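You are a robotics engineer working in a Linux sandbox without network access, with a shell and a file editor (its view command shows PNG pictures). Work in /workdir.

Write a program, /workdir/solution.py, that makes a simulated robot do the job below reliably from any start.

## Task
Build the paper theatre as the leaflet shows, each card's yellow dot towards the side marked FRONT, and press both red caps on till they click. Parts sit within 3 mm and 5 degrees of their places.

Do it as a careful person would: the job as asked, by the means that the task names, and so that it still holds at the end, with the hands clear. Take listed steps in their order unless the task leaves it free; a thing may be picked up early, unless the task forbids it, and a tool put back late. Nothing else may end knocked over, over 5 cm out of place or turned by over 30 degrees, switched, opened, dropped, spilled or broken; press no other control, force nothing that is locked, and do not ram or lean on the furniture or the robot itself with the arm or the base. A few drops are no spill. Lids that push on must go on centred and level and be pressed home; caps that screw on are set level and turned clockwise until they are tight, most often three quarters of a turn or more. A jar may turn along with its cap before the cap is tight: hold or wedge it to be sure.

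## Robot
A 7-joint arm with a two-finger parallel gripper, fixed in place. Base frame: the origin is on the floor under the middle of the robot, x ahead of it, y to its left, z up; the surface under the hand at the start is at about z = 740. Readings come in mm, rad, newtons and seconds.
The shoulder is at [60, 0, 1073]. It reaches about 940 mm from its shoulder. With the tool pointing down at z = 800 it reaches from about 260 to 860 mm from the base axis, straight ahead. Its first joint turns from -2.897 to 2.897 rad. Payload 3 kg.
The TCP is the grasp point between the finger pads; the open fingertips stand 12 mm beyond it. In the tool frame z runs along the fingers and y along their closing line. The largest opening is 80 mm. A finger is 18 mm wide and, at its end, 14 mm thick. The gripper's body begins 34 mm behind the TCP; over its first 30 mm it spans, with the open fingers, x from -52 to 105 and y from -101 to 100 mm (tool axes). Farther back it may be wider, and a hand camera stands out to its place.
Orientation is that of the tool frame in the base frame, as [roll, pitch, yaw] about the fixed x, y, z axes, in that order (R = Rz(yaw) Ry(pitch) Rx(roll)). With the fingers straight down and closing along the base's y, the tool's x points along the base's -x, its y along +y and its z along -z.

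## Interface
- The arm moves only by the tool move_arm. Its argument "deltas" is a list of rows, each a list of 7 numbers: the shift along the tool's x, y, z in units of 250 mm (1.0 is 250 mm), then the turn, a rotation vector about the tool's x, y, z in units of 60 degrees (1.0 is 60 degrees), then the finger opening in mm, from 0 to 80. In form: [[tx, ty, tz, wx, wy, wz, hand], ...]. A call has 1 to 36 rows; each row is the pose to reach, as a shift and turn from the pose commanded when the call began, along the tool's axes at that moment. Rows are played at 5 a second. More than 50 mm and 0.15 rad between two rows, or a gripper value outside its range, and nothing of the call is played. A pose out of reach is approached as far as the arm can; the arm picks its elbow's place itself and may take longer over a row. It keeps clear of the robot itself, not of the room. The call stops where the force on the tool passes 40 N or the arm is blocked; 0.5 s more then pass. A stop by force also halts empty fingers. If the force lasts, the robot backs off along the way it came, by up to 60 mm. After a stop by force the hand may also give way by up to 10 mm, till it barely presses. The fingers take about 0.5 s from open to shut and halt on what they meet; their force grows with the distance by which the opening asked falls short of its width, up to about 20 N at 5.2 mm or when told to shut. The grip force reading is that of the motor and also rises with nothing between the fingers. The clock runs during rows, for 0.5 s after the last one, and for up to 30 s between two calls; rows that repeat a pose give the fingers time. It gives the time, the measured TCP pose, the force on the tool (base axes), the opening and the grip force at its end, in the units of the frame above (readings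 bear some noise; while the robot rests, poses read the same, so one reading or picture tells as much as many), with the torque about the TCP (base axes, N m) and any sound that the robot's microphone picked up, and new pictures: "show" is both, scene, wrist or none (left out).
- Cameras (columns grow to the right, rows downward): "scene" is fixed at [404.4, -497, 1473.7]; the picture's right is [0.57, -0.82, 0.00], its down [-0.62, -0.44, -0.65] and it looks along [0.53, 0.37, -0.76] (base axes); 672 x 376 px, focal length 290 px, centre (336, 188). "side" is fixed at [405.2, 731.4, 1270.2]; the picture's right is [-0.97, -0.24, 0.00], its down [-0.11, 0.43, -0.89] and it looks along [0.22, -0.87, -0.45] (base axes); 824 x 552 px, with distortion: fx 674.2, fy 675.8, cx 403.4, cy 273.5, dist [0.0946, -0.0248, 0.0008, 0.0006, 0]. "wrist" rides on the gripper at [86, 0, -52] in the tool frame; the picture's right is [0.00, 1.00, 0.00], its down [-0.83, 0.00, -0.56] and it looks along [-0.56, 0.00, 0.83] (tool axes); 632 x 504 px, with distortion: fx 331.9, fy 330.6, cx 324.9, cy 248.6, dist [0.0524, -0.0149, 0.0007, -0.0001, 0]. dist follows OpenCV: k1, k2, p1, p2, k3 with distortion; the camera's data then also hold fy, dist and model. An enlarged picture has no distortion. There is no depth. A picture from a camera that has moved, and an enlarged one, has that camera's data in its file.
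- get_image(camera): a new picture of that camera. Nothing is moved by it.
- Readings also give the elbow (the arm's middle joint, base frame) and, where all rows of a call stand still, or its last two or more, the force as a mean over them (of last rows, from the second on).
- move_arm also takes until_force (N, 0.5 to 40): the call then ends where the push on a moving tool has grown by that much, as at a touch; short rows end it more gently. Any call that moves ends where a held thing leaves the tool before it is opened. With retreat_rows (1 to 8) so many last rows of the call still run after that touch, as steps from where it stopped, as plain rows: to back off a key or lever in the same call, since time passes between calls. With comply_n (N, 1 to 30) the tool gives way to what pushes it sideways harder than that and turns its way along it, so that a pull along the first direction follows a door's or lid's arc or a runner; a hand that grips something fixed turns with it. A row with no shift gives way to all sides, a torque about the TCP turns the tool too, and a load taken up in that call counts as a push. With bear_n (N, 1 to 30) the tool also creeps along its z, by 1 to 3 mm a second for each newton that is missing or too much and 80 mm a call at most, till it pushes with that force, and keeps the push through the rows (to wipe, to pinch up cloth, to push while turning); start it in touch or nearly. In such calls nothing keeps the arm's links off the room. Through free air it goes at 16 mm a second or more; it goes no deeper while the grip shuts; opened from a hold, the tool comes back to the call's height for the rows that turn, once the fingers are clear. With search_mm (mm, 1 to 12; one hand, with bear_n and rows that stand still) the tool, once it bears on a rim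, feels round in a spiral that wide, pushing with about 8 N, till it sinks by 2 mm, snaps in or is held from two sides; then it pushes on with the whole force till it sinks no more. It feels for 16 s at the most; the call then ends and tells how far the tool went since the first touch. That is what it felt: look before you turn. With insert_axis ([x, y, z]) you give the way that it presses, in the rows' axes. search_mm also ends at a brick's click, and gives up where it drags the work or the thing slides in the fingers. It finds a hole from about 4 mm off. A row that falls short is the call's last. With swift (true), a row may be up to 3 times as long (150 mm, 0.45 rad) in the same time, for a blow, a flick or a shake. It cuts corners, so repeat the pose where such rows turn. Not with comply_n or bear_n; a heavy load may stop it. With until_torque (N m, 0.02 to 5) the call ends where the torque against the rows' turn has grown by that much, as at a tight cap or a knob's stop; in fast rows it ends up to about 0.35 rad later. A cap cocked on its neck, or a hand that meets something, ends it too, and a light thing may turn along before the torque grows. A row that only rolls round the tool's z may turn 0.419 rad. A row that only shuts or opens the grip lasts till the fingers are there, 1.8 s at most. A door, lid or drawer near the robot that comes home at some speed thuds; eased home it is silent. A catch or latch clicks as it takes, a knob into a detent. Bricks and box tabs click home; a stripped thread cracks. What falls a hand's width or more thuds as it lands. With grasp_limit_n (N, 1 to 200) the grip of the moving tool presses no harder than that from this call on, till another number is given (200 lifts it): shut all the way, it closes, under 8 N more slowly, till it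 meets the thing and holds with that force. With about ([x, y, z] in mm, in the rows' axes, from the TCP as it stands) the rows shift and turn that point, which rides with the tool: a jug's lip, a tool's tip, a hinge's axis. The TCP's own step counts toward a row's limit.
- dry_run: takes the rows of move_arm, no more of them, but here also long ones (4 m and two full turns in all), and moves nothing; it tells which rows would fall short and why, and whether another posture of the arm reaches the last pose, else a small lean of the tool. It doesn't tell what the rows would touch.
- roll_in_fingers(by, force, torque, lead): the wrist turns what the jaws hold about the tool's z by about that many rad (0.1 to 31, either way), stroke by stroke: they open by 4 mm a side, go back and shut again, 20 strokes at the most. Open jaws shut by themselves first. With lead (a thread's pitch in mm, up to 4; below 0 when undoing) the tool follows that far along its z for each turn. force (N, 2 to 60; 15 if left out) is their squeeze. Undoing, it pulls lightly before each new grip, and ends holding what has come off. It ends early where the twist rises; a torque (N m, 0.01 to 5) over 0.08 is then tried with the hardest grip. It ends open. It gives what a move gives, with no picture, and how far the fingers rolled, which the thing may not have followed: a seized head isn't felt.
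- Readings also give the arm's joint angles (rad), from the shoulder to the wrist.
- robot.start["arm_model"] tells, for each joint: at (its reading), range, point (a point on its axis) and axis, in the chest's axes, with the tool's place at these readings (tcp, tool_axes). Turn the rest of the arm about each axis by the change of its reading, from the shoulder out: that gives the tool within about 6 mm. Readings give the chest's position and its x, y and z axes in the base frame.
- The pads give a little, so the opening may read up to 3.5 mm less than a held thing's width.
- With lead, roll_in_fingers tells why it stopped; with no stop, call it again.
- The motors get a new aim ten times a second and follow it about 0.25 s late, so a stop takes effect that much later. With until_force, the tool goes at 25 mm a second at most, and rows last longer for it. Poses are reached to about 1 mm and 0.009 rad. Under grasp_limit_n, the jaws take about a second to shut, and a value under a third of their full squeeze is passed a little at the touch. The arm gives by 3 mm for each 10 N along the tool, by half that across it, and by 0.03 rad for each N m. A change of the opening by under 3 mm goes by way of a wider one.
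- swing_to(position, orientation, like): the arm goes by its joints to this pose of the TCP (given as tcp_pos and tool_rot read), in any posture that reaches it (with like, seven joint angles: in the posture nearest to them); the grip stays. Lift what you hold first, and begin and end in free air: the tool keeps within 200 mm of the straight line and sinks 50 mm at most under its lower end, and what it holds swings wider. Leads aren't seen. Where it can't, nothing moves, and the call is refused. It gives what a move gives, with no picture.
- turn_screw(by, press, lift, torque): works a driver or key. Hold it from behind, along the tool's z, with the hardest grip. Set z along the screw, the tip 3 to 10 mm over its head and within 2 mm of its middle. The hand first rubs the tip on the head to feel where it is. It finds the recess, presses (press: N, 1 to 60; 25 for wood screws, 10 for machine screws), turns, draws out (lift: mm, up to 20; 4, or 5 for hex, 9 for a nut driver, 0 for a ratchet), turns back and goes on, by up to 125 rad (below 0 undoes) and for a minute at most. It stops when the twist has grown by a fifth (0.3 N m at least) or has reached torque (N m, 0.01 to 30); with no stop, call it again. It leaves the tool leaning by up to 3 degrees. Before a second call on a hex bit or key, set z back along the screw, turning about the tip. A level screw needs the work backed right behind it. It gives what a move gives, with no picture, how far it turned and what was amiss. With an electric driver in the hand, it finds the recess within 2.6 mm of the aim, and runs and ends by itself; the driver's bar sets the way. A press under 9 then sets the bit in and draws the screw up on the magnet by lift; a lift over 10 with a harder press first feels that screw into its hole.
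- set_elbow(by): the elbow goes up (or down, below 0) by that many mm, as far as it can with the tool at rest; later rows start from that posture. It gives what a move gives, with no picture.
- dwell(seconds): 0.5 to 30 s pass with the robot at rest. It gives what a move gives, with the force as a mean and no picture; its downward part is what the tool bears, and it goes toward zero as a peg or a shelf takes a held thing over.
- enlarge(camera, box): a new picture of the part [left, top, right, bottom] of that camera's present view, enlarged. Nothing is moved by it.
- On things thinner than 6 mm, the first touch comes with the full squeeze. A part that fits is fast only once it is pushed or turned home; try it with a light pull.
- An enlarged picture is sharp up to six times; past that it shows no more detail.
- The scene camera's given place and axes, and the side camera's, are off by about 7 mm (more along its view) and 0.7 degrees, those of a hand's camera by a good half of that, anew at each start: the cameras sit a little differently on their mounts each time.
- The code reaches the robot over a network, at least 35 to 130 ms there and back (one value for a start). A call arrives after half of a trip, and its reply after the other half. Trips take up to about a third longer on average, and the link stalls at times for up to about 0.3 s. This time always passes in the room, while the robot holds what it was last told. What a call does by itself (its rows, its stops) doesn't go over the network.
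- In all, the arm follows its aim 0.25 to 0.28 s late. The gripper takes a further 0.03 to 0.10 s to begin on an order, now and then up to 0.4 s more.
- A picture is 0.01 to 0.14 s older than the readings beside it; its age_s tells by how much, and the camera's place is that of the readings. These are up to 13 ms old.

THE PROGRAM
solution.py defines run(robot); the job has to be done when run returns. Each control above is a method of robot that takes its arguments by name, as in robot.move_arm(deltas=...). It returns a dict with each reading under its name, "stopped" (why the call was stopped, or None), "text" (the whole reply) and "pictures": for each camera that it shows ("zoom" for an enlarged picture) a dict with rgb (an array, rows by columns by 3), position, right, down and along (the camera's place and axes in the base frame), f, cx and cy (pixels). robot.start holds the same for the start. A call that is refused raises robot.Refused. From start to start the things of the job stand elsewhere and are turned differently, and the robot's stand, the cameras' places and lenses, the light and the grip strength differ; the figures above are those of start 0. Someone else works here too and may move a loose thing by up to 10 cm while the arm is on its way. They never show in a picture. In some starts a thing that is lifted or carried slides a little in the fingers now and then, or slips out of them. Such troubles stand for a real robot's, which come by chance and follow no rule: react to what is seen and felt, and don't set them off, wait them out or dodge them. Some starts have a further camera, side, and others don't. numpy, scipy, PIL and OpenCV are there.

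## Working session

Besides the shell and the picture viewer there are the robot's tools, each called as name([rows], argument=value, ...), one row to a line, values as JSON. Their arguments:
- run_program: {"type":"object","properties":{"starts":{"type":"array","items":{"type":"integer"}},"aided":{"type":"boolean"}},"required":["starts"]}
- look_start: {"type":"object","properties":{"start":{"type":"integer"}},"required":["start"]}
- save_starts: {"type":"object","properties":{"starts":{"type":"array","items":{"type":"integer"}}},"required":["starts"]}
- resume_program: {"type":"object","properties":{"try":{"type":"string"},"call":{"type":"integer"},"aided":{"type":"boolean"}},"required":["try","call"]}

Start 0 reads:
time_s: 0.0
tcp_pos: [336.2, -255.8, 1055.3]
tool_rot: [-3.142, 0.0, -3.141]
ft_force: [0.5, 0.4, -0.1]
moment: [0.02, -0.01, 0.02]
finger_gap: 80.2
grip_force: 0.1
joint angles: [-0.236, -0.578, -0.483, 2.615, -0.293, 1.07, -0.504]
elbow: [-60.1, -10.0, 1376.7]
chest position: [0.0, 0.1, 1072.9]
chest axes: [[1.0, 0.0, 0.0], [0.0, 1.0, 0.0], [0.0, 0.0, 1.0]]
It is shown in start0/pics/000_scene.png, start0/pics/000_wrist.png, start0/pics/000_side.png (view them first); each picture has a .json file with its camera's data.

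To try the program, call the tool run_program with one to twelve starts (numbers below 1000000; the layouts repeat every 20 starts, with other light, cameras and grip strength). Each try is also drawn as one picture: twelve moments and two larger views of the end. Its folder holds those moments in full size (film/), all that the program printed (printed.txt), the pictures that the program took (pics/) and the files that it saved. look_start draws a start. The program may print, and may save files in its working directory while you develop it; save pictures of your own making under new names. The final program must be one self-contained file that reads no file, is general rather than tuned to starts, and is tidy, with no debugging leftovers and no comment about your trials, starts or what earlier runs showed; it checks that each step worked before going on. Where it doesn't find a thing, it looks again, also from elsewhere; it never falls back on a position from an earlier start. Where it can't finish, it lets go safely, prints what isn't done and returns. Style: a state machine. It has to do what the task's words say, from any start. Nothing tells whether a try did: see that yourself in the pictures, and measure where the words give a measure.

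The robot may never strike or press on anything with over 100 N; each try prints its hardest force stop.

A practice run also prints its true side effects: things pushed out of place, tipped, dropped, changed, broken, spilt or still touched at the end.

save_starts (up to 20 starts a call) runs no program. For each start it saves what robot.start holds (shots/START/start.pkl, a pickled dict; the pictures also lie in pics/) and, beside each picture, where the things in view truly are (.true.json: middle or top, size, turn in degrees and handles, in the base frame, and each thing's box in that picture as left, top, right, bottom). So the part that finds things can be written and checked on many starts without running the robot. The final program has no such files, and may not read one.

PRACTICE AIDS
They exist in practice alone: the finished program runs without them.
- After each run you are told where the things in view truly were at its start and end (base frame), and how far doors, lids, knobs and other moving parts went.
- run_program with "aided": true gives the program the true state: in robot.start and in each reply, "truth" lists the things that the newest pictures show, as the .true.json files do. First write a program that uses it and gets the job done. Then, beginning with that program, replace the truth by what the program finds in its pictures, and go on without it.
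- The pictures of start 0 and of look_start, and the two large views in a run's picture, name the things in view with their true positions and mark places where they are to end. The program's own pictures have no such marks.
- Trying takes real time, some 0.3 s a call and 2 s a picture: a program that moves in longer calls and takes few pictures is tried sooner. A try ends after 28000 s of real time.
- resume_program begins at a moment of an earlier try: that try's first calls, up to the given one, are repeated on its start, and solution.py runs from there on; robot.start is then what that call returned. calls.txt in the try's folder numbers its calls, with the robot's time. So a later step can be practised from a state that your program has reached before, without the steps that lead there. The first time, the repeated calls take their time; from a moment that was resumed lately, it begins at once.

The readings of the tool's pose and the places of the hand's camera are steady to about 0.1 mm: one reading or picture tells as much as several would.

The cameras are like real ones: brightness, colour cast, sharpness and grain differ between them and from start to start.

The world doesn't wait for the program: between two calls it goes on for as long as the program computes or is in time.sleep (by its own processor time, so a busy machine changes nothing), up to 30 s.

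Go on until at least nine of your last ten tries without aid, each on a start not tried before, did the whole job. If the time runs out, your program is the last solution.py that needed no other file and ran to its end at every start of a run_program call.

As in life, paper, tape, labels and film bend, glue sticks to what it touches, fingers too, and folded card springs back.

```bash
cd /workdir; ls -laR . | head -50; cat start0/pics/*.json; nproc; free -g
```

```text
.:
total 16
drwxr-xr-x  4 agent agent 4096 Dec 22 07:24 .
drwxr-xr-x 22 root  root  4096 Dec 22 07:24 ..
drwxr-xr-x  2 agent agent 4096 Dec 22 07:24 pics
drwxr-xr-x  3 agent agent 4096 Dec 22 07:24 start0

./pics:
total 8
drwxr-xr-x 2 agent agent 4096 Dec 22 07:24 .
drwxr-xr-x 4 agent agent 4096 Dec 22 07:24 ..

./start0:
total 12
drwxr-xr-x 3 agent agent 4096 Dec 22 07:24 .
drwxr-xr-x 4 agent agent 4096 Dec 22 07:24 ..
drwxr-xr-x 2 agent agent 4096 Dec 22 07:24 pics

./start0/pics:
total 1228
drwxr-xr-x 2 agent agent   4096 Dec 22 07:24 .
drwxr-xr-x 3 agent agent   4096 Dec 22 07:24 ..
-rw-r--r-- 1 agent agent    195 Jan  1  1970 000_scene.json
-rw-r--r-- 1 agent agent 324280 Jan  1  1970 000_scene.png
-rw-r--r-- 1 agent agent    274 Jan  1  1970 000_side.json
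-rw-r--r-- 1 agent agent 558436 Jan  1  1970 000_side.png
-rw-r--r-- 1 agent agent    270 Jan  1  1970 000_wrist.json
-rw-r--r-- 1 agent agent 346780 Jan  1  1970 000_wrist.png
{"position": [404.4, -497.0, 1473.7], "right": [0.5732, -0.8194, 0.0], "down": [-0.6228, -0.4356, -0.6499], "along": [0.5325, 0.3725, -0.76], "f": 289.7, "cx": 336.0, "cy": 188.0, "age_s": 0.103}{"position": [405.2, 731.4, 1270.2], "right": [-0.9701, -0.2427, 0.0], "down": [-0.1088, 0.4349, -0.8939], "along": [0.217, -0.8672, -0.4483], "f": 674.2, "cx": 403.4, "cy": 273.5, "fy": 675.8, "dist": [0.0946, -0.0248, 0.0008, 0.0006, 0], "model": "radial", "age_s": 0.106}{"position": [249.7, -255.2, 1107.8], "right": [-0.0006, 1.0, 0.0], "down": [0.8282, 0.0005, 0.5605], "along": [0.5605, 0.0004, -0.8282], "f": 331.9, "cx": 324.9, "cy": 248.6, "fy": 330.6, "dist": [0.0524, -0.0149, 0.0007, -0.0001, 0], "model": "radial", "age_s": 0.121}2
               total        used        free      shared  buff/cache   available
Mem:               3           0           3           0           0           3
Swap:              0           0           0
```

View /workdir/start0/pics/000_scene.png

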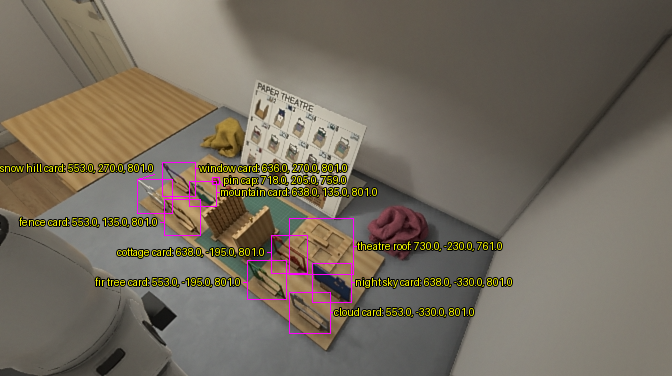

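View /workdir/start0/pics/000_wrist.png

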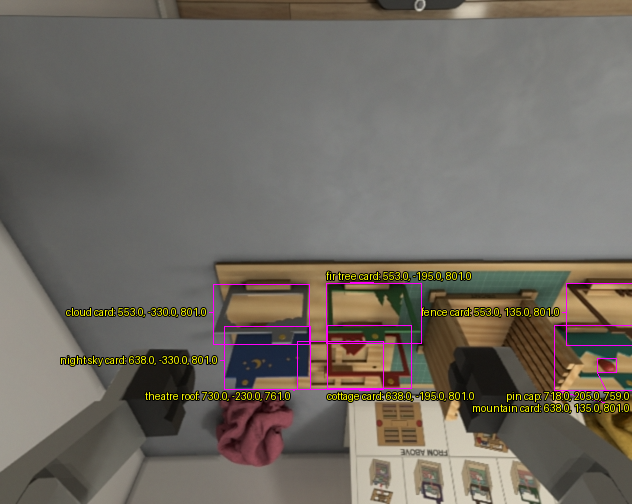

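View /workdir/start0/pics/000_side.png

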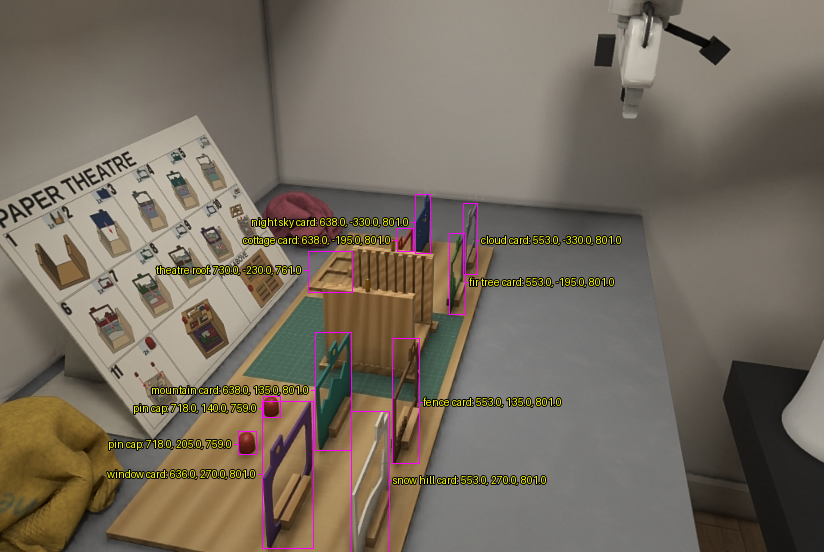

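save_starts(starts=[0,1,2,3,4,5,6,7,8,9,10,11,12,13,14,15,16,17,18,19])

```text
shots/0: start.pkl, pics/000_scene.true.json, pics/000_wrist.true.json, pics/000_side.true.json
shots/1: start.pkl, pics/000_scene.true.json, pics/000_wrist.true.json, pics/000_side.true.json
shots/2: start.pkl, pics/000_scene.true.json, pics/000_wrist.true.json, pics/000_side.true.json
shots/3: start.pkl, pics/000_scene.true.json, pics/000_wrist.true.json, pics/000_side.true.json
shots/4: start.pkl, pics/000_scene.true.json, pics/000_wrist.true.json, pics/000_side.true.json
shots/5: start.pkl, pics/000_scene.true.json, pics/000_wrist.true.json, pics/000_side.true.json
shots/6: start.pkl, pics/000_scene.true.json, pics/000_wrist.true.json, pics/000_side.true.json
shots/7: start.pkl, pics/000_scene.true.json, pics/000_wrist.true.json, pics/000_side.true.json
shots/8: start.pkl, pics/000_scene.true.json, pics/000_wrist.true.json, pics/000_side.true.json
shots/9: start.pkl, pics/000_scene.true.json, pics/000_wrist.true.json, pics/000_side.true.json
shots/10: start.pkl, pics/000_scene.true.json, pics/000_wrist.true.json, pics/000_side.true.json
shots/11: start.pkl, pics/000_scene.true.json, pics/000_wrist.true.json, pics/000_side.true.json
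shots/12: start.pkl, pics/000_scene.true.json, pics/000_wrist.true.json, pics/000_side.true.json
shots/13: start.pkl, pics/000_scene.true.json, pics/000_wrist.true.json, pics/000_side.true.json
shots/14: start.pkl, pics/000_scene.true.json, pics/000_wrist.true.json, pics/000_side.true.json
shots/15: start.pkl, pics/000_scene.true.json, pics/000_wrist.true.json, pics/000_side.true.json
shots/16: start.pkl, pics/000_scene.true.json, pics/000_wrist.true.json, pics/000_side.true.json
shots/17: start.pkl, pics/000_scene.true.json, pics/000_wrist.true.json, pics/000_side.true.json
shots/18: start.pkl, pics/000_scene.true.json, pics/000_wrist.true.json, pics/000_side.true.json
shots/19: start.pkl, pics/000_scene.true.json, pics/000_wrist.true.json, pics/000_side.true.json
```

```bash
cd /workdir; ls -R shots | head -40; cat shots/0/pics/*.true.json | head -150; python3 -c "import cv2, scipy, numpy, PIL; print(cv2.__version__, scipy.__version__, numpy.__version__, PIL.__version__)"; python3 --version; pip list 2>/dev/null
```

```text
shots:
0
1
10
11
12
13
14
15
16
17
18
19
2
3
4
5
6
7
8
9

shots/0:
pics
start.pkl

shots/0/pics:
000_scene.json
000_scene.png
000_scene.true.json
000_side.json
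000_side.png
000_side.true.json
000_wrist.json
000_wrist.png
000_wrist.true.json

shots/1:
pics
start.pkl
{"time_s": 0.0, "things": [{"name": "window card", "centre": [636.0, 270.0, 801.0], "size": [110.0, 2.0, 104.0], "yaw": -90.0, "tilt": 2, "foot_top_z": [749.0, 853.0], "box": [162, 162, 195, 196]}, {"name": "fence card", "centre": [553.0, 135.0, 801.0], "size": [110.0, 2.0, 104.0], "yaw": -90.0, "tilt": 0, "foot_top_z": [749.0, 853.0], "box": [164, 199, 200, 235]}, {"name": "fir tree card", "centre": [553.0, -195.0, 801.0], "size": [110.0, 2.0, 104.0], "yaw": -90.0, "tilt": 0, "foot_top_z": [749.0, 853.0], "box": [247, 260, 286, 299]}, {"name": "cottage card", "centre": [638.0, -195.0, 801.0], "size": [110.0, 2.0, 104.0], "yaw": -90.0, "tilt": 0, "foot_top_z": [749.0, 853.0], "box": [271, 235, 307, 273]}, {"name": "snow hill card", "centre": [553.0, 270.0, 801.0], "size": [110.0, 2.0, 104.0], "yaw": -90.0, "tilt": 0, "foot_top_z": [749.0, 853.0], "box": [137, 179, 172, 213]}, {"name": "mountain card", "centre": [638.0, 135.0, 801.0], "size": [110.0, 2.0, 104.0], "yaw": -90.0, "tilt": 0, "foot_top_z": [749.0, 853.0], "box": [189, 181, 216, 206]}, {"name": "cloud card", "centre": [553.0, -330.0, 801.0], "size": [110.0, 2.0, 104.0], "yaw": -90.0, "tilt": 0, "foot_top_z": [749.0, 853.0], "box": [289, 292, 330, 333]}, {"name": "night sky card", "centre": [638.0, -330.0, 801.0], "size": [110.0, 2.0, 104.0], "yaw": -90.0, "tilt": 0, "foot_top_z": [749.0, 853.0], "box": [312, 263, 351, 302]}, {"name": "theatre roof", "centre": [730.0, -230.0, 761.0], "size": [140.0, 116.0, 24.0], "yaw": -90.0, "tilt": 0, "foot_top_z": [749.0, 773.0], "box": [289, 218, 353, 274]}, {"name": "pin cap", "centre": [718.0, 205.0, 759.0], "size": [18.0, 18.0, 20.0], "yaw": 90.0, "tilt": 0, "foot_top_z":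 [749.0, 769.0], "box": [212, 177, 219, 184]}, {"name": "pin cap", "centre": [718.0, 140.0, 759.0], "size": [18.0, 18.0, 20.0], "yaw": 90.0, "tilt": 0, "foot_top_z": [749.0, 769.0]}]}{"time_s": 0.0, "things": [{"name": "window card", "centre": [636.0, 270.0, 801.0], "size": [110.0, 2.0, 104.0], "yaw": -90.0, "tilt": 2, "foot_top_z": [749.0, 853.0], "box": [262, 401, 313, 548]}, {"name": "fence card", "centre": [553.0, 135.0, 801.0], "size": [110.0, 2.0, 104.0], "yaw": -90.0, "tilt": 0, "foot_top_z": [749.0, 853.0], "box": [392, 338, 419, 463]}, {"name": "fir tree card", "centre": [553.0, -195.0, 801.0], "size": [110.0, 2.0, 104.0], "yaw": -90.0, "tilt": 0, "foot_top_z": [749.0, 853.0], "box": [449, 233, 465, 314]}, {"name": "cottage card", "centre": [638.0, -195.0, 801.0], "size": [110.0, 2.0, 104.0], "yaw": -90.0, "tilt": 0, "foot_top_z": [749.0, 853.0], "box": [397, 228, 413, 251]}, {"name": "snow hill card", "centre": [553.0, 270.0, 801.0], "size": [110.0, 2.0, 104.0], "yaw": -90.0, "tilt": 0, "foot_top_z": [749.0, 853.0], "box": [351, 411, 389, 554]}, {"name": "mountain card", "centre": [638.0, 135.0, 801.0], "size": [110.0, 2.0, 104.0], "yaw": -90.0, "tilt": 0, "foot_top_z": [749.0, 853.0], "box": [315, 332, 351, 450]}, {"name": "cloud card", "centre": [553.0, -330.0, 801.0], "size": [110.0, 2.0, 104.0], "yaw": -90.0, "tilt": 0, "foot_top_z": [749.0, 853.0], "box": [463, 203, 477, 274]}, {"name": "night sky card", "centre": [638.0, -330.0, 801.0], "size": [110.0, 2.0, 104.0], "yaw": -90.0, "tilt": 0, "foot_top_z": [749.0, 853.0], "box": [415, 194, 430, 253]}, {"name": "theatre roof", "centre": [730.0, -230.0, 761.0], "size": [140.0, 116.0, 24.0], "yaw": -90.0, "tilt": 0, "foot_top_z": [749.0, 773.0], "box": [308, 251, 352, 292]}, {"name": "pin cap", "centre": [718.0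, 205.0, 759.0], "size": [18.0, 18.0, 20.0], "yaw": 90.0, "tilt": 0, "foot_top_z": [749.0, 769.0], "box": [238, 431, 256, 454]}, {"name": "pin cap", "centre": [718.0, 140.0, 759.0], "size": [18.0, 18.0, 20.0], "yaw": 90.0, "tilt": 0, "foot_top_z": [749.0, 769.0], "box": [263, 396, 280, 417]}]}{"time_s": 0.0, "things": [{"name": "window card", "centre": [636.0, 270.0, 801.0], "size": [110.0, 2.0, 104.0], "yaw": -90.0, "tilt": 2, "foot_top_z": [749.0, 853.0]}, {"name": "fence card", "centre": [553.0, 135.0, 801.0], "size": [110.0, 2.0, 104.0], "yaw": -90.0, "tilt": 0, "foot_top_z": [749.0, 853.0], "box": [566, 283, 653, 345]}, {"name": "fir tree card", "centre": [553.0, -195.0, 801.0], "size": [110.0, 2.0, 104.0], "yaw": -90.0, "tilt": 0, "foot_top_z": [749.0, 853.0], "box": [326, 283, 421, 343]}, {"name": "cottage card", "centre": [638.0, -195.0, 801.0], "size": [110.0, 2.0, 104.0], "yaw": -90.0, "tilt": 0, "foot_top_z": [749.0, 853.0], "box": [327, 325, 411, 388]}, {"name": "snow hill card", "centre": [553.0, 270.0, 801.0], "size": [110.0, 2.0, 104.0], "yaw": -90.0, "tilt": 0, "foot_top_z": [749.0, 853.0]}, {"name": "mountain card", "centre": [638.0, 135.0, 801.0], "size": [110.0, 2.0, 104.0], "yaw": -90.0, "tilt": 0, "foot_top_z": [749.0, 853.0], "box": [554, 325, 654, 390]}, {"name": "cloud card", "centre": [553.0, -330.0, 801.0], "size": [110.0, 2.0, 104.0], "yaw": -90.0, "tilt": 0, "foot_top_z": [749.0, 853.0], "box": [213, 284, 309, 344]}, {"name": "night sky card", "centre": [638.0, -330.0, 801.0], "size": [110.0, 2.0, 104.0], "yaw": -90.0, "tilt": 0, "foot_top_z": [749.0, 853.0], "box": [224, 326, 310, 389]}, {"name": "theatre roof", "centre": [730.0, -230.0, 761.0], "size": [140.0, 116.0, 24.0], "yaw": -90.0, "tilt": 0, "foot_top_z": [749.0, 773.0], "box": [297,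 341, 383, 389]}, {"name": "pin cap", "centre": [718.0, 205.0, 759.0], "size": [18.0, 18.0, 20.0], "yaw": 90.0, "tilt": 0, "foot_top_z": [749.0, 769.0], "box": [597, 358, 616, 372]}, {"name": "pin cap", "centre": [718.0, 140.0, 759.0], "size": [18.0, 18.0, 20.0], "yaw": 90.0, "tilt": 0, "foot_top_z": [749.0, 769.0]}]}4.12.0 1.16.1 2.3.5 12.3.0
Python 3.13.15
```

```bash
cd /workdir; cat > t1.py <<'E'
import pickle, json, numpy as np
s=pickle.load(open('shots/0/start.pkl','rb'))
for k,v in s.items():
    if k=='pictures':
        for c,p in v.items(): print(c,{kk:(vv.shape if kk=='rgb' else vv) for kk,vv in p.items()})
    else: print(k,v)
for i in range(20):
    s=pickle.load(open(f'shots/{i}/start.pkl','rb'))
    print(i,s['tcp_pos'],s['tool_rot'],list(s['pictures']), [p['rgb'].shape for p in s['pictures'].values()], np.round(s['pictures']['scene']['position']), s['pictures']['wrist']['f'])
    th={}
    for c in s['pictures']:
        for t in json.load(open(f'shots/{i}/pics/000_{c}.true.json'))['things']:
            th[(t['name'],tuple(t['centre']))]=t
    for k,t in sorted(th.items()): print('    ',t['name'],t['centre'],t['size'],t['yaw'],t['tilt'])
E
python3 t1.py | head -130
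```

```text
stopped None
text time_s: 0.0
tcp_pos: [336.2, -255.8, 1055.3]
tool_rot: [-3.142, 0.0, -3.141]
ft_force: [0.5, 0.4, -0.1]
moment: [0.02, -0.01, 0.02]
finger_gap: 80.2
grip_force: 0.1
joint angles: [-0.236, -0.578, -0.483, 2.615, -0.293, 1.07, -0.504]
elbow: [-60.1, -10.0, 1376.7]
chest position: [0.0, 0.1, 1072.9]
chest axes: [[1.0, 0.0, 0.0], [0.0, 1.0, 0.0], [0.0, 0.0, 1.0]]
time_s 0.0
tcp_pos [336.2, -255.8, 1055.3]
tool_rot [-3.142, 0.0, -3.141]
ft_force [0.5, 0.4, -0.1]
moment [0.02, -0.01, 0.02]
finger_gap 80.2
grip_force 0.1
joint angles [-0.236, -0.578, -0.483, 2.615, -0.293, 1.07, -0.504]
elbow [-60.1, -10.0, 1376.7]
chest position [0.0, 0.1, 1072.9]
chest axes [[1.0, 0.0, 0.0], [0.0, 1.0, 0.0], [0.0, 0.0, 1.0]]
scene {'position': array([ 404.4, -497. , 1473.7]), 'right': array([ 0.5732, -0.8194,  0.    ]), 'down': array([-0.6228, -0.4356, -0.6499]), 'along': array([ 0.5325,  0.3725, -0.76  ]), 'f': 289.7, 'cx': 336.0, 'cy': 188.0, 'age_s': 0.103, 'rgb': (376, 672, 3)}
wrist {'position': array([ 249.7, -255.2, 1107.8]), 'right': array([-6.e-04,  1.e+00,  0.e+00]), 'down': array([8.282e-01, 5.000e-04, 5.605e-01]), 'along': array([ 5.605e-01,  4.000e-04, -8.282e-01]), 'f': 331.9, 'cx': 324.9, 'cy': 248.6, 'fy': 330.6, 'dist': array([ 0.0524, -0.0149,  0.0007, -0.0001,  0.    ]), 'model': 'radial', 'age_s': 0.121, 'rgb': (504, 632, 3)}
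side {'position': array([ 405.2,  731.4, 1270.2]), 'right': array([-0.9701, -0.2427,  0.    ]), 'down': array([-0.1088,  0.4349, -0.8939]), 'along': array([ 0.217 , -0.8672, -0.4483]), 'f': 674.2, 'cx': 403.4, 'cy': 273.5, 'fy': 675.8, 'dist': array([ 0.0946, -0.0248,  0.0008,  0.0006,  0.    ]), 'model': 'radial', 'age_s': 0.106, 'rgb': (552, 824, 3)}
arm_model {'at': [-0.23492, -0.57823, -0.48258, 2.6145, -0.29339, 1.06954, -0.50423], 'range': [[-2.86234, 2.86234], [-1.72788, 1.72788], [-2.86234, 2.86234], [0.10472, 3.03687], [-2.86234, 2.86234], [-0.57596, 3.12414], [-3.64774, 2.07694]], 'point': [[60.0, 0.0, 0.0], [60.0, 0.0, 0.0], [-108.0, 40.2, 264.6], [-57.3, -11.3, 304.6], [259.2, -213.2, 189.4], [259.2, -213.2, 189.4], [336.3, -255.8, 82.4]], 'axis': [[0.0, 0.0, 1.0], [0.2328, 0.9725, 0.0], [-0.5315, 0.1272, 0.8375], [0.5842, 0.771, 0.2536], [0.7679, -0.4238, -0.4803], [0.4832, 0.8755, 0.0], [0.0002, -0.0001, -1.0]], 'slides': [False, False, False, False, False, False, False], 'tcp': [336.3, -255.8, -17.6], 'tool_axes': [[-1.0, 0.0001, -0.0002], [0.0001, 1.0, -0.0001], [0.0002, -0.0001, -1.0]]}
0 [336.2, -255.8, 1055.3] [-3.142, 0.0, -3.141] ['scene', 'wrist', 'side'] [(376, 672, 3), (504, 632, 3), (552, 824, 3)] [ 404. -497. 1474.] 331.9
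     cloud card [553.0, -330.0, 801.0] [110.0, 2.0, 104.0] -90.0 0
     cottage card [638.0, -195.0, 801.0] [110.0, 2.0, 104.0] -90.0 0
     fence card [553.0, 135.0, 801.0] [110.0, 2.0, 104.0] -90.0 0
     fir tree card [553.0, -195.0, 801.0] [110.0, 2.0, 104.0] -90.0 0
     mountain card [638.0, 135.0, 801.0] [110.0, 2.0, 104.0] -90.0 0
     night sky card [638.0, -330.0, 801.0] [110.0, 2.0, 104.0] -90.0 0
     pin cap [718.0, 140.0, 759.0] [18.0, 18.0, 20.0] 90.0 0
     pin cap [718.0, 205.0, 759.0] [18.0, 18.0, 20.0] 90.0 0
     snow hill card [553.0, 270.0, 801.0] [110.0, 2.0, 104.0] -90.0 0
     theatre roof [730.0, -230.0, 761.0] [140.0, 116.0, 24.0] -90.0 0
     window card [636.0, 270.0, 801.0] [110.0, 2.0, 104.0] -90.0 2
1 [397.4, 278.1, 1081.2] [3.141, 0.0, 3.141] ['scene', 'wrist', 'side'] [(376, 672, 3), (504, 632, 3), (552, 824, 3)] [ 404. -496. 1474.] 331.9
     cloud card [553.0, -380.0, 801.0] [110.0, 2.0, 104.0] -90.0 0
     cottage card [638.0, -245.0, 801.0] [110.0, 2.0, 104.0] -90.0 0
     fence card [553.0, 85.0, 801.0] [110.0, 2.0, 104.0] -90.0 0
     fir tree card [553.0, -245.0, 801.0] [110.0, 2.0, 104.0] -90.0 0
     mountain card [638.0, 85.0, 801.0] [110.0, 2.0, 104.0] -90.0 0
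     night sky card [638.0, -380.0, 801.0] [110.0, 2.0, 104.0] -90.0 0
     pin cap [718.0, 155.0, 759.0] [18.0, 18.0, 20.0] 90.0 0
     pin cap [735.0, 78.0, 759.0] [18.0, 18.0, 20.0] 72.0 0
     snow hill card [553.0, 220.0, 801.0] [110.0, 2.0, 104.0] -90.0 0
     theatre roof [730.0, -280.0, 761.0] [140.0, 116.0, 24.0] -90.0 0
     window card [636.0, 220.0, 801.0] [110.0, 2.0, 104.0] -90.0 2
2 [456.7, -80.4, 1058.7] [-3.141, 0.0, 3.141] ['scene', 'wrist', 'side'] [(376, 672, 3), (504, 632, 3), (552, 824, 3)] [  56.  498. 1314.] 331.9
     cloud card [730.0, 122.0, 801.0] [110.0, 2.0, 104.0] -45.0 0
     cottage card [695.0, 278.0, 801.0] [110.0, 2.0, 104.0] -45.0 0
     fence card [402.0, 451.0, 801.0] [110.0, 2.0, 104.0] -45.0 0
     fir tree card [635.0, 218.0, 801.0] [110.0, 2.0, 104.0] -45.0 0
     mountain card [462.0, 511.0, 801.0] [110.0, 2.0, 104.0] -45.0 0
     night sky card [791.0, 182.0, 801.0] [110.0, 2.0, 104.0] -45.0 0
     pin cap [469.0, 617.0, 759.0] [18.0, 18.0, 20.0] 135.0 0
     pin cap [504.0, 572.0, 759.0] [18.0, 18.0, 20.0] -64.0 0
     snow hill card [306.0, 547.0, 801.0] [110.0, 2.0, 104.0] -45.0 0
     theatre roof [785.0, 318.0, 761.0] [140.0, 116.0, 24.0] -45.0 0
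     window card [365.0, 605.0, 801.0] [110.0, 2.0, 104.0] -45.0 2
3 [148.5, 357.0, 1101.9] [-3.141, 0.0, -3.141] ['scene', 'wrist', 'side'] [(376, 672, 3), (504, 632, 3), (552, 824, 3)] [ 221.  501. 1469.] 331.9
     cloud card [660.0, 193.0, 801.0] [110.0, 2.0, 104.0] -45.0 0
     cottage card [624.0, 349.0, 801.0] [110.0, 2.0, 104.0] -45.0 0
     fence card [331.0, 522.0, 801.0] [110.0, 2.0, 104.0] -45.0 0
     fir tree card [564.0, 288.0, 801.0] [110.0, 2.0, 104.0] -45.0 0
     mountain card [391.0, 582.0, 801.0] [110.0, 2.0, 104.0] -45.0 0
     night sky card [720.0, 253.0, 801.0] [110.0, 2.0, 104.0] -45.0 0
     pin cap [398.0, 688.0, 759.0] [18.0, 18.0, 20.0] 135.0 0
     pin cap [438.0, 665.0, 759.0] [18.0, 18.0, 20.0] -161.0 0
     snow hill card [235.0, 617.0, 801.0] [110.0, 2.0, 104.0] -45.0 0
     theatre roof [714.0, 389.0, 761.0] [140.0, 116.0, 24.0] -45.0 0
     window card [294.0, 676.0, 801.0] [110.0, 2.0, 104.0] -45.0 2
4 [420.1, 63.1, 1118.1] [-3.141, 0.0, 3.142] ['scene', 'wrist', 'side'] [(376, 672, 3), (504, 632, 3), (552, 824, 3)] [ 406. -497. 1473.] 331.9
     cloud card [553.0, -430.0, 801.0] [110.0, 2.0, 104.0] -90.0 0
     cottage card [638.0, -295.0, 801.0] [110.0, 2.0, 104.0] -90.0 0
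     fence card [553.0, 35.0, 801.0] [110.0, 2.0, 104.0] -90.0 0
     fir tree card [553.0, -295.0, 801.0] [110.0, 2.0, 104.0] -90.0 0
     mountain card [638.0, 35.0, 801.0] [110.0, 2.0, 104.0] -90.0 0
     night sky card [638.0, -430.0, 801.0] [110.0, 2.0, 104.0] -90.0 0
     pin cap [718.0, 40.0, 759.0] [18.0, 18.0, 20.0] 90.0 0
     pin cap [718.0, 105.0, 759.0] [18.0, 18.0, 20.0] 90.0 0
     snow hill card [553.0, 170.0, 801.0] [110.0, 2.0, 104.0] -90.0 0
     theatre case [628.0, -130.0, 817.0] [132.0, 116.0, 137.0] -90.0 0
     theatre roof [714.0, -412.0, 761.0] [140.0, 116.0, 24.0] 93.0 0
     window card [636.0, 170.0, 801.0] [110.0, 2.0, 104.0] -90.0 2
5 [416.3, -248.8, 1085.5] [3.141, 0.0, 3.141] ['scene', 'wrist', 'side'] [(376, 672, 3), (504, 632, 3), (552, 824, 3)] [ 399.  495. 1474.] 331.9
     cloud card [553.0, -430.0, 801.0] [110.0, 2.0, 104.0] -90.0 0
     cottage card [638.0, -295.0, 801.0] [110.0, 2.0, 104.0] -90.0 0
     fence card [553.0, 35.0, 801.0] [110.0, 2.0, 104.0] -90.0 0
     fir tree card [553.0, -295.0, 801.0] [110.0, 2.0, 104.0] -90.0 0
     mountain card [638.0, 35.0, 801.0] [110.0, 2.0, 104.0] -90.0 0
     night sky card [638.0, -430.0, 801.0] [110.0, 2.0, 104.0] -90.0 0
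     paper theatre board [658.0, -130.0, 751.0] [740.0, 280.0, 22.0] -90.0 0
     pin cap [718.0, 40.0, 759.0] [18.0, 18.0, 20.0] 90.0 0
     pin cap [732.0, 103.0, 759.0] [18.0, 18.0, 20.0] 75.0 0
     snow hill card [553.0, 170.0, 801.0] [110.0, 2.0, 104.0] -90.0 0
     theatre case [628.0, -130.0, 817.0] [132.0, 116.0, 137.0] -90.0 0
     theatre roof [730.0, -330.0, 761.0] [140.0, 116.0, 24.0] -90.0 0
     window card [636.0, 170.0, 801.0] [110.0, 2.0, 104.0] -90.0 2
6 [410.9, 224.5, 1100.1] [-3.142, 0.0, 3.141] ['scene', 'wrist', 'side'] [(376, 672, 3), (504, 632, 3), (552, 824, 3)] [ 224. -497. 1474.] 331.9
     cloud card [553.0, -480.0, 801.0] [110.0, 2.0, 104.0] -90.0 0
     cottage card [638.0, -345.0, 801.0] [110.0, 2.0, 104.0] -90.0 0
     fence card [553.0, -15.0, 801.0] [110.0, 2.0, 104.0] -90.0 0
     fir tree card [553.0, -345.0, 801.0] [110.0, 2.0, 104.0] -90.0 0
     mountain card [638.0, -15.0, 801.0] [110.0, 2.0, 104.0] -90.0 0
     night sky card [638.0, -480.0, 801.0] [110.0, 2.0, 104.0] -90.0 0
     pin cap [718.0, -10.0, 759.0] [18.0, 18.0, 20.0] 90.0 0
     pin cap [718.0, 55.0, 759.0] [18.0, 18.0, 20.0] 90.0 0
     snow hill card [553.0, 120.0, 801.0] [110.0, 2.0, 104.0] -90.0 0
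     theatre roof [721.0, -350.0, 761.0] [140.0, 116.0, 24.0] -90.0 0
     window card [636.0, 120.0, 801.0] [110.0, 2.0, 104.0] -90.0 2
7 [416.0, 59.1, 1057.3] [-3.142, 0.0, 3.142] ['scene', 'wrist', 'side'] [(376, 672, 3), (504, 632, 3), (552, 824, 3)] [ 224.  501. 1473.] 331.9
     cloud card [695.0, 158.0, 801.0] [110.0, 2.0, 104.0] -45.0 0
     cottage card [660.0, 313.0, 801.0] [110.0, 2.0, 104.0] -45.0 0
     fence card [366.0, 486.0, 801.0] [110.0, 2.0, 104.0] -45.0 0
     fir tree card [600.0, 253.0, 801.0] [110.0, 2.0, 104.0] -45.0 0
     mountain card [426.0, 547.0, 801.0] [110.0, 2.0, 104.0] -45.0 0
     night sky card [755.0, 218.0, 801.0] [110.0, 2.0, 104.0] -45.0 0
     pin cap [433.0, 653.0, 759.0] [18.0, 18.0, 20.0] 135.0 0
     pin cap [451.0, 608.0, 759.0] [18.0, 18.0, 20.0] -67.0 0
     snow hill card [271.0, 582.0, 801.0] [110.0, 2.0, 104.0] -45.0 0
     theatre roof [750.0, 354.0, 761.0] [140.0, 116.0, 24.0] -45.0 0
     window card [330.0, 641.0, 801.0] [110.0, 2.0, 104.0] -45.0 2
8 [481.5, 194.1, 1107.2] [3.142, 0.0, -3.141] ['scene', 'wrist', 'side'] [(376, 672, 3), (504, 632, 3), (552, 824, 3)] [ 222.  497. 1472.] 331.9
     cloud card [695.0, 158.0, 801.0] [110.0, 2.0, 104.0] -45.0 0
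     cottage card [660.0, 313.0, 801.0] [110.0, 2.0, 104.0] -45.0 0
     fence card [366.0, 486.0, 801.0] [110.0, 2.0, 104.0] -45.0 0
```

```bash
cd /workdir; python3 t1.py | tail -n +131 | grep -v -E "cloud|cottage|fence|mountain|snow|window"
```

```text
     fir tree card [600.0, 253.0, 801.0] [110.0, 2.0, 104.0] -45.0 0
     night sky card [755.0, 218.0, 801.0] [110.0, 2.0, 104.0] -45.0 0
     paper theatre board [557.0, 444.0, 751.0] [740.0, 280.0, 22.0] -45.0 0
     pin cap [433.0, 653.0, 759.0] [18.0, 18.0, 20.0] 135.0 0
     pin cap [479.0, 607.0, 759.0] [18.0, 18.0, 20.0] 135.0 0
     theatre case [536.0, 423.0, 817.0] [132.0, 116.0, 137.0] -45.0 0
     theatre roof [750.0, 354.0, 761.0] [140.0, 116.0, 24.0] -45.0 0
9 [303.5, 470.4, 1131.1] [-3.141, 0.0, -3.141] ['scene', 'wrist', 'side'] [(376, 672, 3), (504, 632, 3), (552, 824, 3)] [ 399.  647. 1312.] 331.9
     fir tree card [600.0, 253.0, 801.0] [110.0, 2.0, 104.0] -45.0 0
     night sky card [755.0, 218.0, 801.0] [110.0, 2.0, 104.0] -45.0 0
     pin cap [433.0, 653.0, 759.0] [18.0, 18.0, 20.0] 135.0 0
     pin cap [479.0, 607.0, 759.0] [18.0, 18.0, 20.0] 135.0 0
     theatre case [536.0, 423.0, 817.0] [132.0, 116.0, 137.0] -45.0 0
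     theatre roof [750.0, 354.0, 761.0] [140.0, 116.0, 24.0] -45.0 0
10 [375.4, -62.5, 1070.5] [3.141, 0.0, -3.141] ['scene', 'wrist', 'side'] [(376, 672, 3), (504, 632, 3), (552, 824, 3)] [ 398.  496. 1473.] 331.9
     fir tree card [553.0, -195.0, 801.0] [110.0, 2.0, 104.0] -90.0 0
     night sky card [638.0, -330.0, 801.0] [110.0, 2.0, 104.0] -90.0 0
     paper theatre board [658.0, -30.0, 751.0] [740.0, 280.0, 22.0] -90.0 0
     pin cap [718.0, 205.0, 759.0] [18.0, 18.0, 20.0] 90.0 0
     pin cap [723.0, 154.0, 759.0] [18.0, 18.0, 20.0] 96.0 0
     theatre case [628.0, -30.0, 817.0] [132.0, 116.0, 137.0] -90.0 0
     theatre roof [730.0, -230.0, 761.0] [140.0, 116.0, 24.0] -90.0 0
11 [326.7, -358.5, 1104.7] [3.142, 0.0, -3.142] ['scene', 'wrist', 'side'] [(376, 672, 3), (504, 632, 3), (552, 824, 3)] [ 398.  495. 1474.] 331.9
     fir tree card [553.0, -245.0, 801.0] [110.0, 2.0, 104.0] -90.0 0
     night sky card [638.0, -380.0, 801.0] [110.0, 2.0, 104.0] -90.0 0
     pin cap [712.0, 166.0, 759.0] [18.0, 18.0, 20.0] -119.0 0
     pin cap [718.0, 90.0, 759.0] [18.0, 18.0, 20.0] 90.0 0
     theatre roof [730.0, -280.0, 761.0] [140.0, 116.0, 24.0] -90.0 0
12 [11.4, 491.7, 1051.7] [3.141, 0.0, -3.141] ['scene', 'wrist', 'side'] [(376, 672, 3), (504, 632, 3), (552, 824, 3)] [  54.  646. 1314.] 331.9
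     fir tree card [564.0, 288.0, 801.0] [110.0, 2.0, 104.0] -45.0 0
     night sky card [720.0, 253.0, 801.0] [110.0, 2.0, 104.0] -45.0 0
     pin cap [413.0, 675.0, 759.0] [18.0, 18.0, 20.0] -31.0 0
     pin cap [444.0, 642.0, 759.0] [18.0, 18.0, 20.0] 135.0 0
     theatre roof [714.0, 389.0, 761.0] [140.0, 116.0, 24.0] -45.0 0
13 [444.9, -3.4, 1085.6] [3.141, 0.0, -3.141] ['scene', 'wrist', 'side'] [(376, 672, 3), (504, 632, 3), (552, 824, 3)] [ 398.  496. 1473.] 331.9
     fir tree card [553.0, -145.0, 801.0] [110.0, 2.0, 104.0] -90.0 0
     night sky card [638.0, -280.0, 801.0] [110.0, 2.0, 104.0] -90.0 0
     paper theatre board [658.0, 20.0, 751.0] [740.0, 280.0, 22.0] -90.0 0
     pin cap [709.0, 268.0, 759.0] [18.0, 18.0, 20.0] -13.0 0
     pin cap [718.0, 190.0, 759.0] [18.0, 18.0, 20.0] 90.0 0
     theatre case [628.0, 20.0, 817.0] [132.0, 116.0, 137.0] -90.0 0
     theatre roof [730.0, -180.0, 761.0] [140.0, 116.0, 24.0] -90.0 0
14 [449.8, 186.8, 1068.0] [-3.142, 0.0, -3.142] ['scene', 'wrist', 'side'] [(376, 672, 3), (504, 632, 3), (552, 824, 3)] [ 223.  646. 1474.] 331.9
     fir tree card [706.0, 218.0, 801.0] [110.0, 2.0, 104.0] -45.0 0
     night sky card [861.0, 182.0, 801.0] [110.0, 2.0, 104.0] -45.0 0
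     paper theatre board [663.0, 409.0, 751.0] [740.0, 280.0, 22.0] -45.0 0
     pin cap [556.0, 614.0, 759.0] [18.0, 18.0, 20.0] 171.0 0
     pin cap [585.0, 571.0, 759.0] [18.0, 18.0, 20.0] 135.0 0
     theatre case [642.0, 387.0, 817.0] [132.0, 116.0, 137.0] -45.0 0
     theatre roof [856.0, 318.0, 761.0] [140.0, 116.0, 24.0] -45.0 0
15 [330.8, -354.9, 1092.6] [-3.142, 0.0, 3.142] ['scene', 'wrist', 'side'] [(376, 672, 3), (504, 632, 3), (552, 824, 3)] [ 225.  495. 1316.] 331.9
     fir tree card [553.0, -245.0, 801.0] [110.0, 2.0, 104.0] -90.0 0
     night sky card [638.0, -380.0, 801.0] [110.0, 2.0, 104.0] -90.0 0
     pin cap [718.0, 90.0, 759.0] [18.0, 18.0, 20.0] 90.0 0
     pin cap [732.0, 142.0, 759.0] [18.0, 18.0, 20.0] -142.0 0
     theatre roof [730.0, -280.0, 761.0] [140.0, 116.0, 24.0] -90.0 0
16 [406.0, 36.8, 1080.8] [-3.141, 0.0, 3.141] ['scene', 'wrist', 'side'] [(376, 672, 3), (504, 632, 3), (552, 824, 3)] [ 403. -495. 1314.] 331.9
     fir tree card [553.0, -295.0, 801.0] [110.0, 2.0, 104.0] -90.0 0
     night sky card [638.0, -430.0, 801.0] [110.0, 2.0, 104.0] -90.0 0
     paper theatre board [658.0, -130.0, 751.0] [740.0, 280.0, 22.0] -90.0 0
     pin cap [718.0, 105.0, 759.0] [18.0, 18.0, 20.0] 90.0 0
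     pin cap [732.0, 65.0, 759.0] [18.0, 18.0, 20.0] 100.0 0
     theatre case [628.0, -130.0, 817.0] [132.0, 116.0, 137.0] -90.0 0
     theatre roof [730.0, -330.0, 761.0] [140.0, 116.0, 24.0] -90.0 0
17 [430.2, 224.5, 1025.4] [3.141, 0.0, 3.141] ['scene', 'wrist', 'side'] [(376, 672, 3), (504, 632, 3), (552, 824, 3)] [  54. -494. 1476.] 331.9
     fir tree card [564.0, 359.0, 801.0] [110.0, 2.0, 104.0] -45.0 0
     night sky card [720.0, 324.0, 801.0] [110.0, 2.0, 104.0] -45.0 0
     paper theatre board [522.0, 550.0, 751.0] [740.0, 280.0, 22.0] -45.0 0
     pin cap [398.0, 759.0, 759.0] [18.0, 18.0, 20.0] 135.0 0
     pin cap [462.0, 721.0, 759.0] [18.0, 18.0, 20.0] 1.0 0
     theatre case [501.0, 529.0, 817.0] [132.0, 116.0, 137.0] -45.0 0
     theatre roof [714.0, 460.0, 761.0] [140.0, 116.0, 24.0] -45.0 0
18 [454.0, 195.0, 1045.5] [-3.141, 0.0, -3.141] ['scene', 'wrist', 'side'] [(376, 672, 3), (504, 632, 3), (552, 824, 3)] [ 222.  498. 1472.] 331.9
     fir tree card [600.0, 324.0, 801.0] [110.0, 2.0, 104.0] -45.0 0
     night sky card [755.0, 288.0, 801.0] [110.0, 2.0, 104.0] -45.0 0
     paper theatre board [557.0, 515.0, 751.0] [740.0, 280.0, 22.0] -45.0 0
     pin cap [420.0, 709.0, 759.0] [18.0, 18.0, 20.0] 112.0 0
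     pin cap [458.0, 684.0, 759.0] [18.0, 18.0, 20.0] 178.0 0
     theatre case [536.0, 494.0, 817.0] [132.0, 116.0, 137.0] -45.0 0
     theatre roof [750.0, 424.0, 761.0] [140.0, 116.0, 24.0] -45.0 0
19 [448.5, 44.4, 1079.4] [-3.141, 0.0, 3.142] ['scene', 'wrist', 'side'] [(376, 672, 3), (504, 632, 3), (552, 824, 3)] [ 399. -647. 1473.] 331.9
     fir tree card [553.0, -345.0, 801.0] [110.0, 2.0, 104.0] -90.0 0
     night sky card [638.0, -480.0, 801.0] [110.0, 2.0, 104.0] -90.0 0
     pin cap [718.0, -10.0, 759.0] [18.0, 18.0, 20.0] 90.0 0
     pin cap [718.0, 55.0, 759.0] [18.0, 18.0, 20.0] 90.0 0
     theatre case [628.0, -180.0, 817.0] [132.0, 116.0, 137.0] -90.0 0
     theatre roof [730.0, -380.0, 761.0] [140.0, 116.0, 24.0] -90.0 0
```

```bash
cd /workdir; cat > t2.py <<'E'
import pickle, json, numpy as np, cv2
for cam,(w,h) in dict(scene=(500,280),wrist=(400,320),side=(480,320)).items():
    ims=[]
    for i in range(20):
        s=pickle.load(open(f'shots/{i}/start.pkl','rb'))
        if cam in s['pictures']:
            im=cv2.resize(s['pictures'][cam]['rgb'][:,:,::-1],(w,h),interpolation=cv2.INTER_AREA)
        else: im=np.zeros((h,w,3),np.uint8)
        cv2.putText(im,str(i),(5,20),0,0.7,(0,255,255),2)
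        ims.append(im)
    cv2.imwrite(f'pics/all_{cam}.png',np.vstack([np.hstack(ims[r*4:r*4+4]) for r in range(5)]))
E
python3 t2.py
```

```text
(no output)
```

View /workdir/pics/all_scene.png

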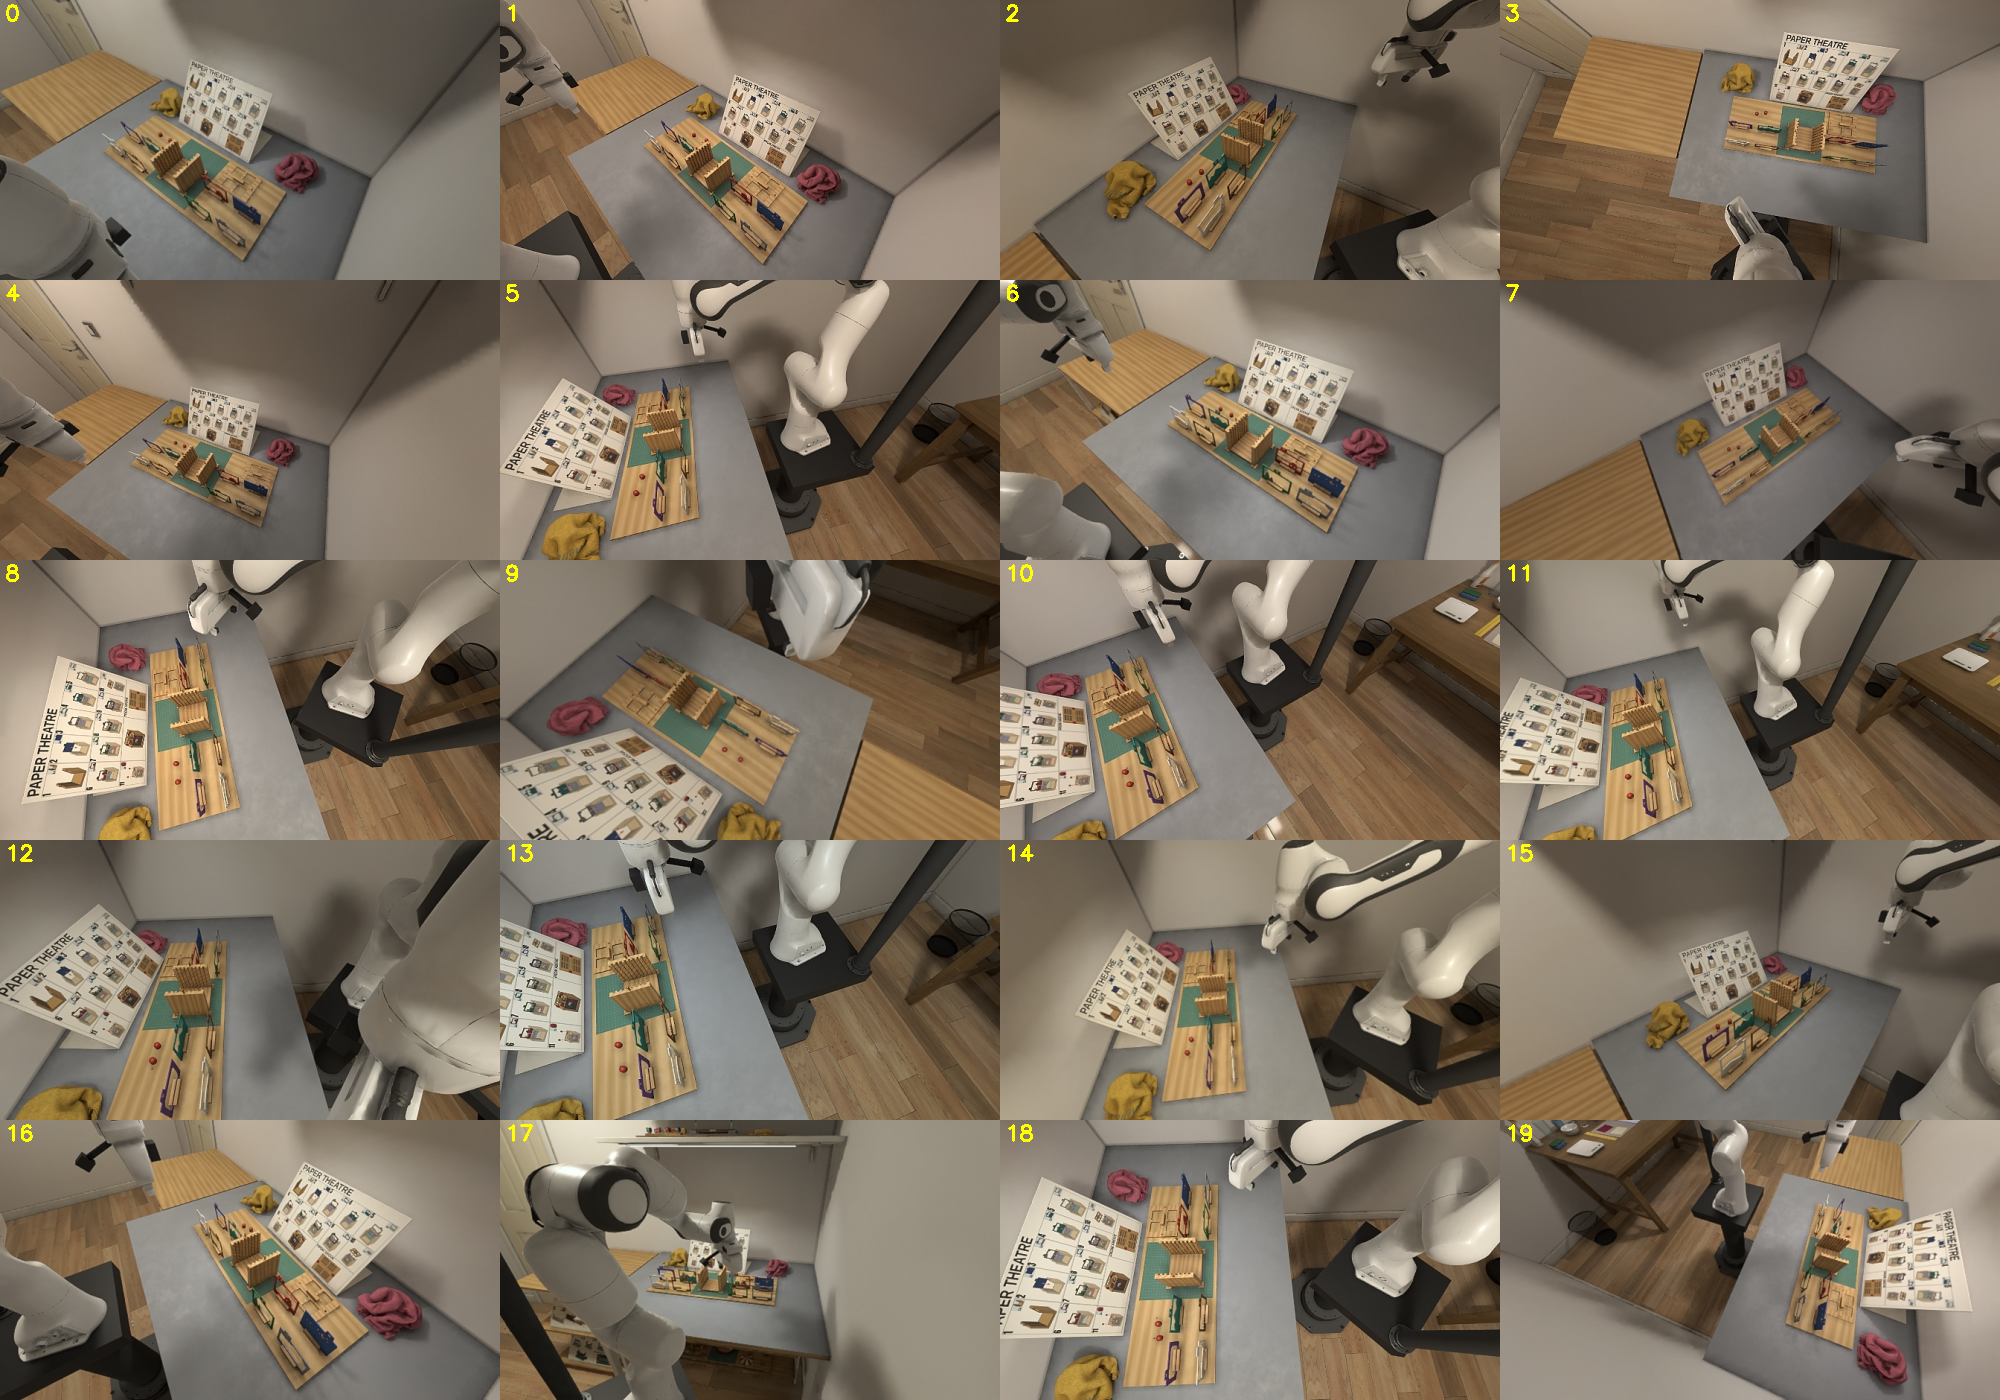

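```bash
cd /workdir; cat > lib.py <<'E'
import numpy as np, cv2, pickle
from scipy.spatial.transform import Rotation as Rot
def Rm(r): return Rot.from_euler('xyz',r).as_matrix()
def down(yaw,tilt=0):
    # tool x along -(cos,sin); tilt about tool y
    R=Rot.from_euler('z',yaw).as_matrix()@np.diag([-1.,1,-1])
    return R@Rot.from_euler('y',tilt).as_matrix()
class Arm:
    def __init__(s,robot):
        s.r=robot; s.last=robot.start; s.p=np.array(robot.start['tcp_pos'],float); s.R=Rm(robot.start['tool_rot']); s.g=80
    def go(s,p,R=None,g=None,step=40,hold=0,**k):
        p=np.array(p,float); R=s.R if R is None else R; g=s.g if g is None else g
        d=s.R.T@(p-s.p); w=Rot.from_matrix(s.R.T@R).as_rotvec()
        n=max(1,int(np.ceil(max(np.linalg.norm(d)/step,np.linalg.norm(w)/0.13))))
        rows=[list(d*i/n/250)+list(w*i/n/(np.pi/3))+[g] for i in range(1,n+1)]
        rows+= [rows[-1]]*hold
        s.last=s.r.move_arm(deltas=[[float(x) for x in r] for r in rows],**k)
        s.p,s.R,s.g=p,R,g
        if s.last['stopped']:
            s.p=np.array(s.last['tcp_pos'],float); s.R=Rm(s.last['tool_rot'])
        print('go',np.round(p,1),'->',s.last['tcp_pos'],s.last['tool_rot'],s.last['ft_force'],s.last['stopped'])
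        return s.last
E
cat > solution.py <<'E'
exec(open('/workdir/lib.py').read())
def run(robot):
    a=Arm(robot)
    for box in ([0,110,290,440],[0,130,150,300],[100,120,250,250],[40,270,190,440],[150,200,300,370],[290,230,450,390]):
        robot.enlarge(camera='side',box=box)
    a.go([600,-30,1050],down(0,np.radians(-20)),show='wrist')
    print(a.last['text'])
    a.go([700,-30,1000],down(0,np.radians(-25)),show='wrist')
    for box in ([100,0,532,300],[100,200,532,504]):
        robot.enlarge(camera='wrist',box=box)
    a.go([600,-30,1000],down(0,0),show='wrist')
    a.go([600,-30,950],down(0,np.radians(25)),show='wrist')
    a.go([600,-250,950],down(0,0),show='wrist')
    a.go([600,200,950],down(0,0),show='wrist')
    a.go([480,200,900],down(0,0),show='wrist')
    a.go([480,-30,900],down(0,0),show='wrist')
    a.go([480,-260,900],down(0,0),show='wrist')
E
```

```text
(no output)
```

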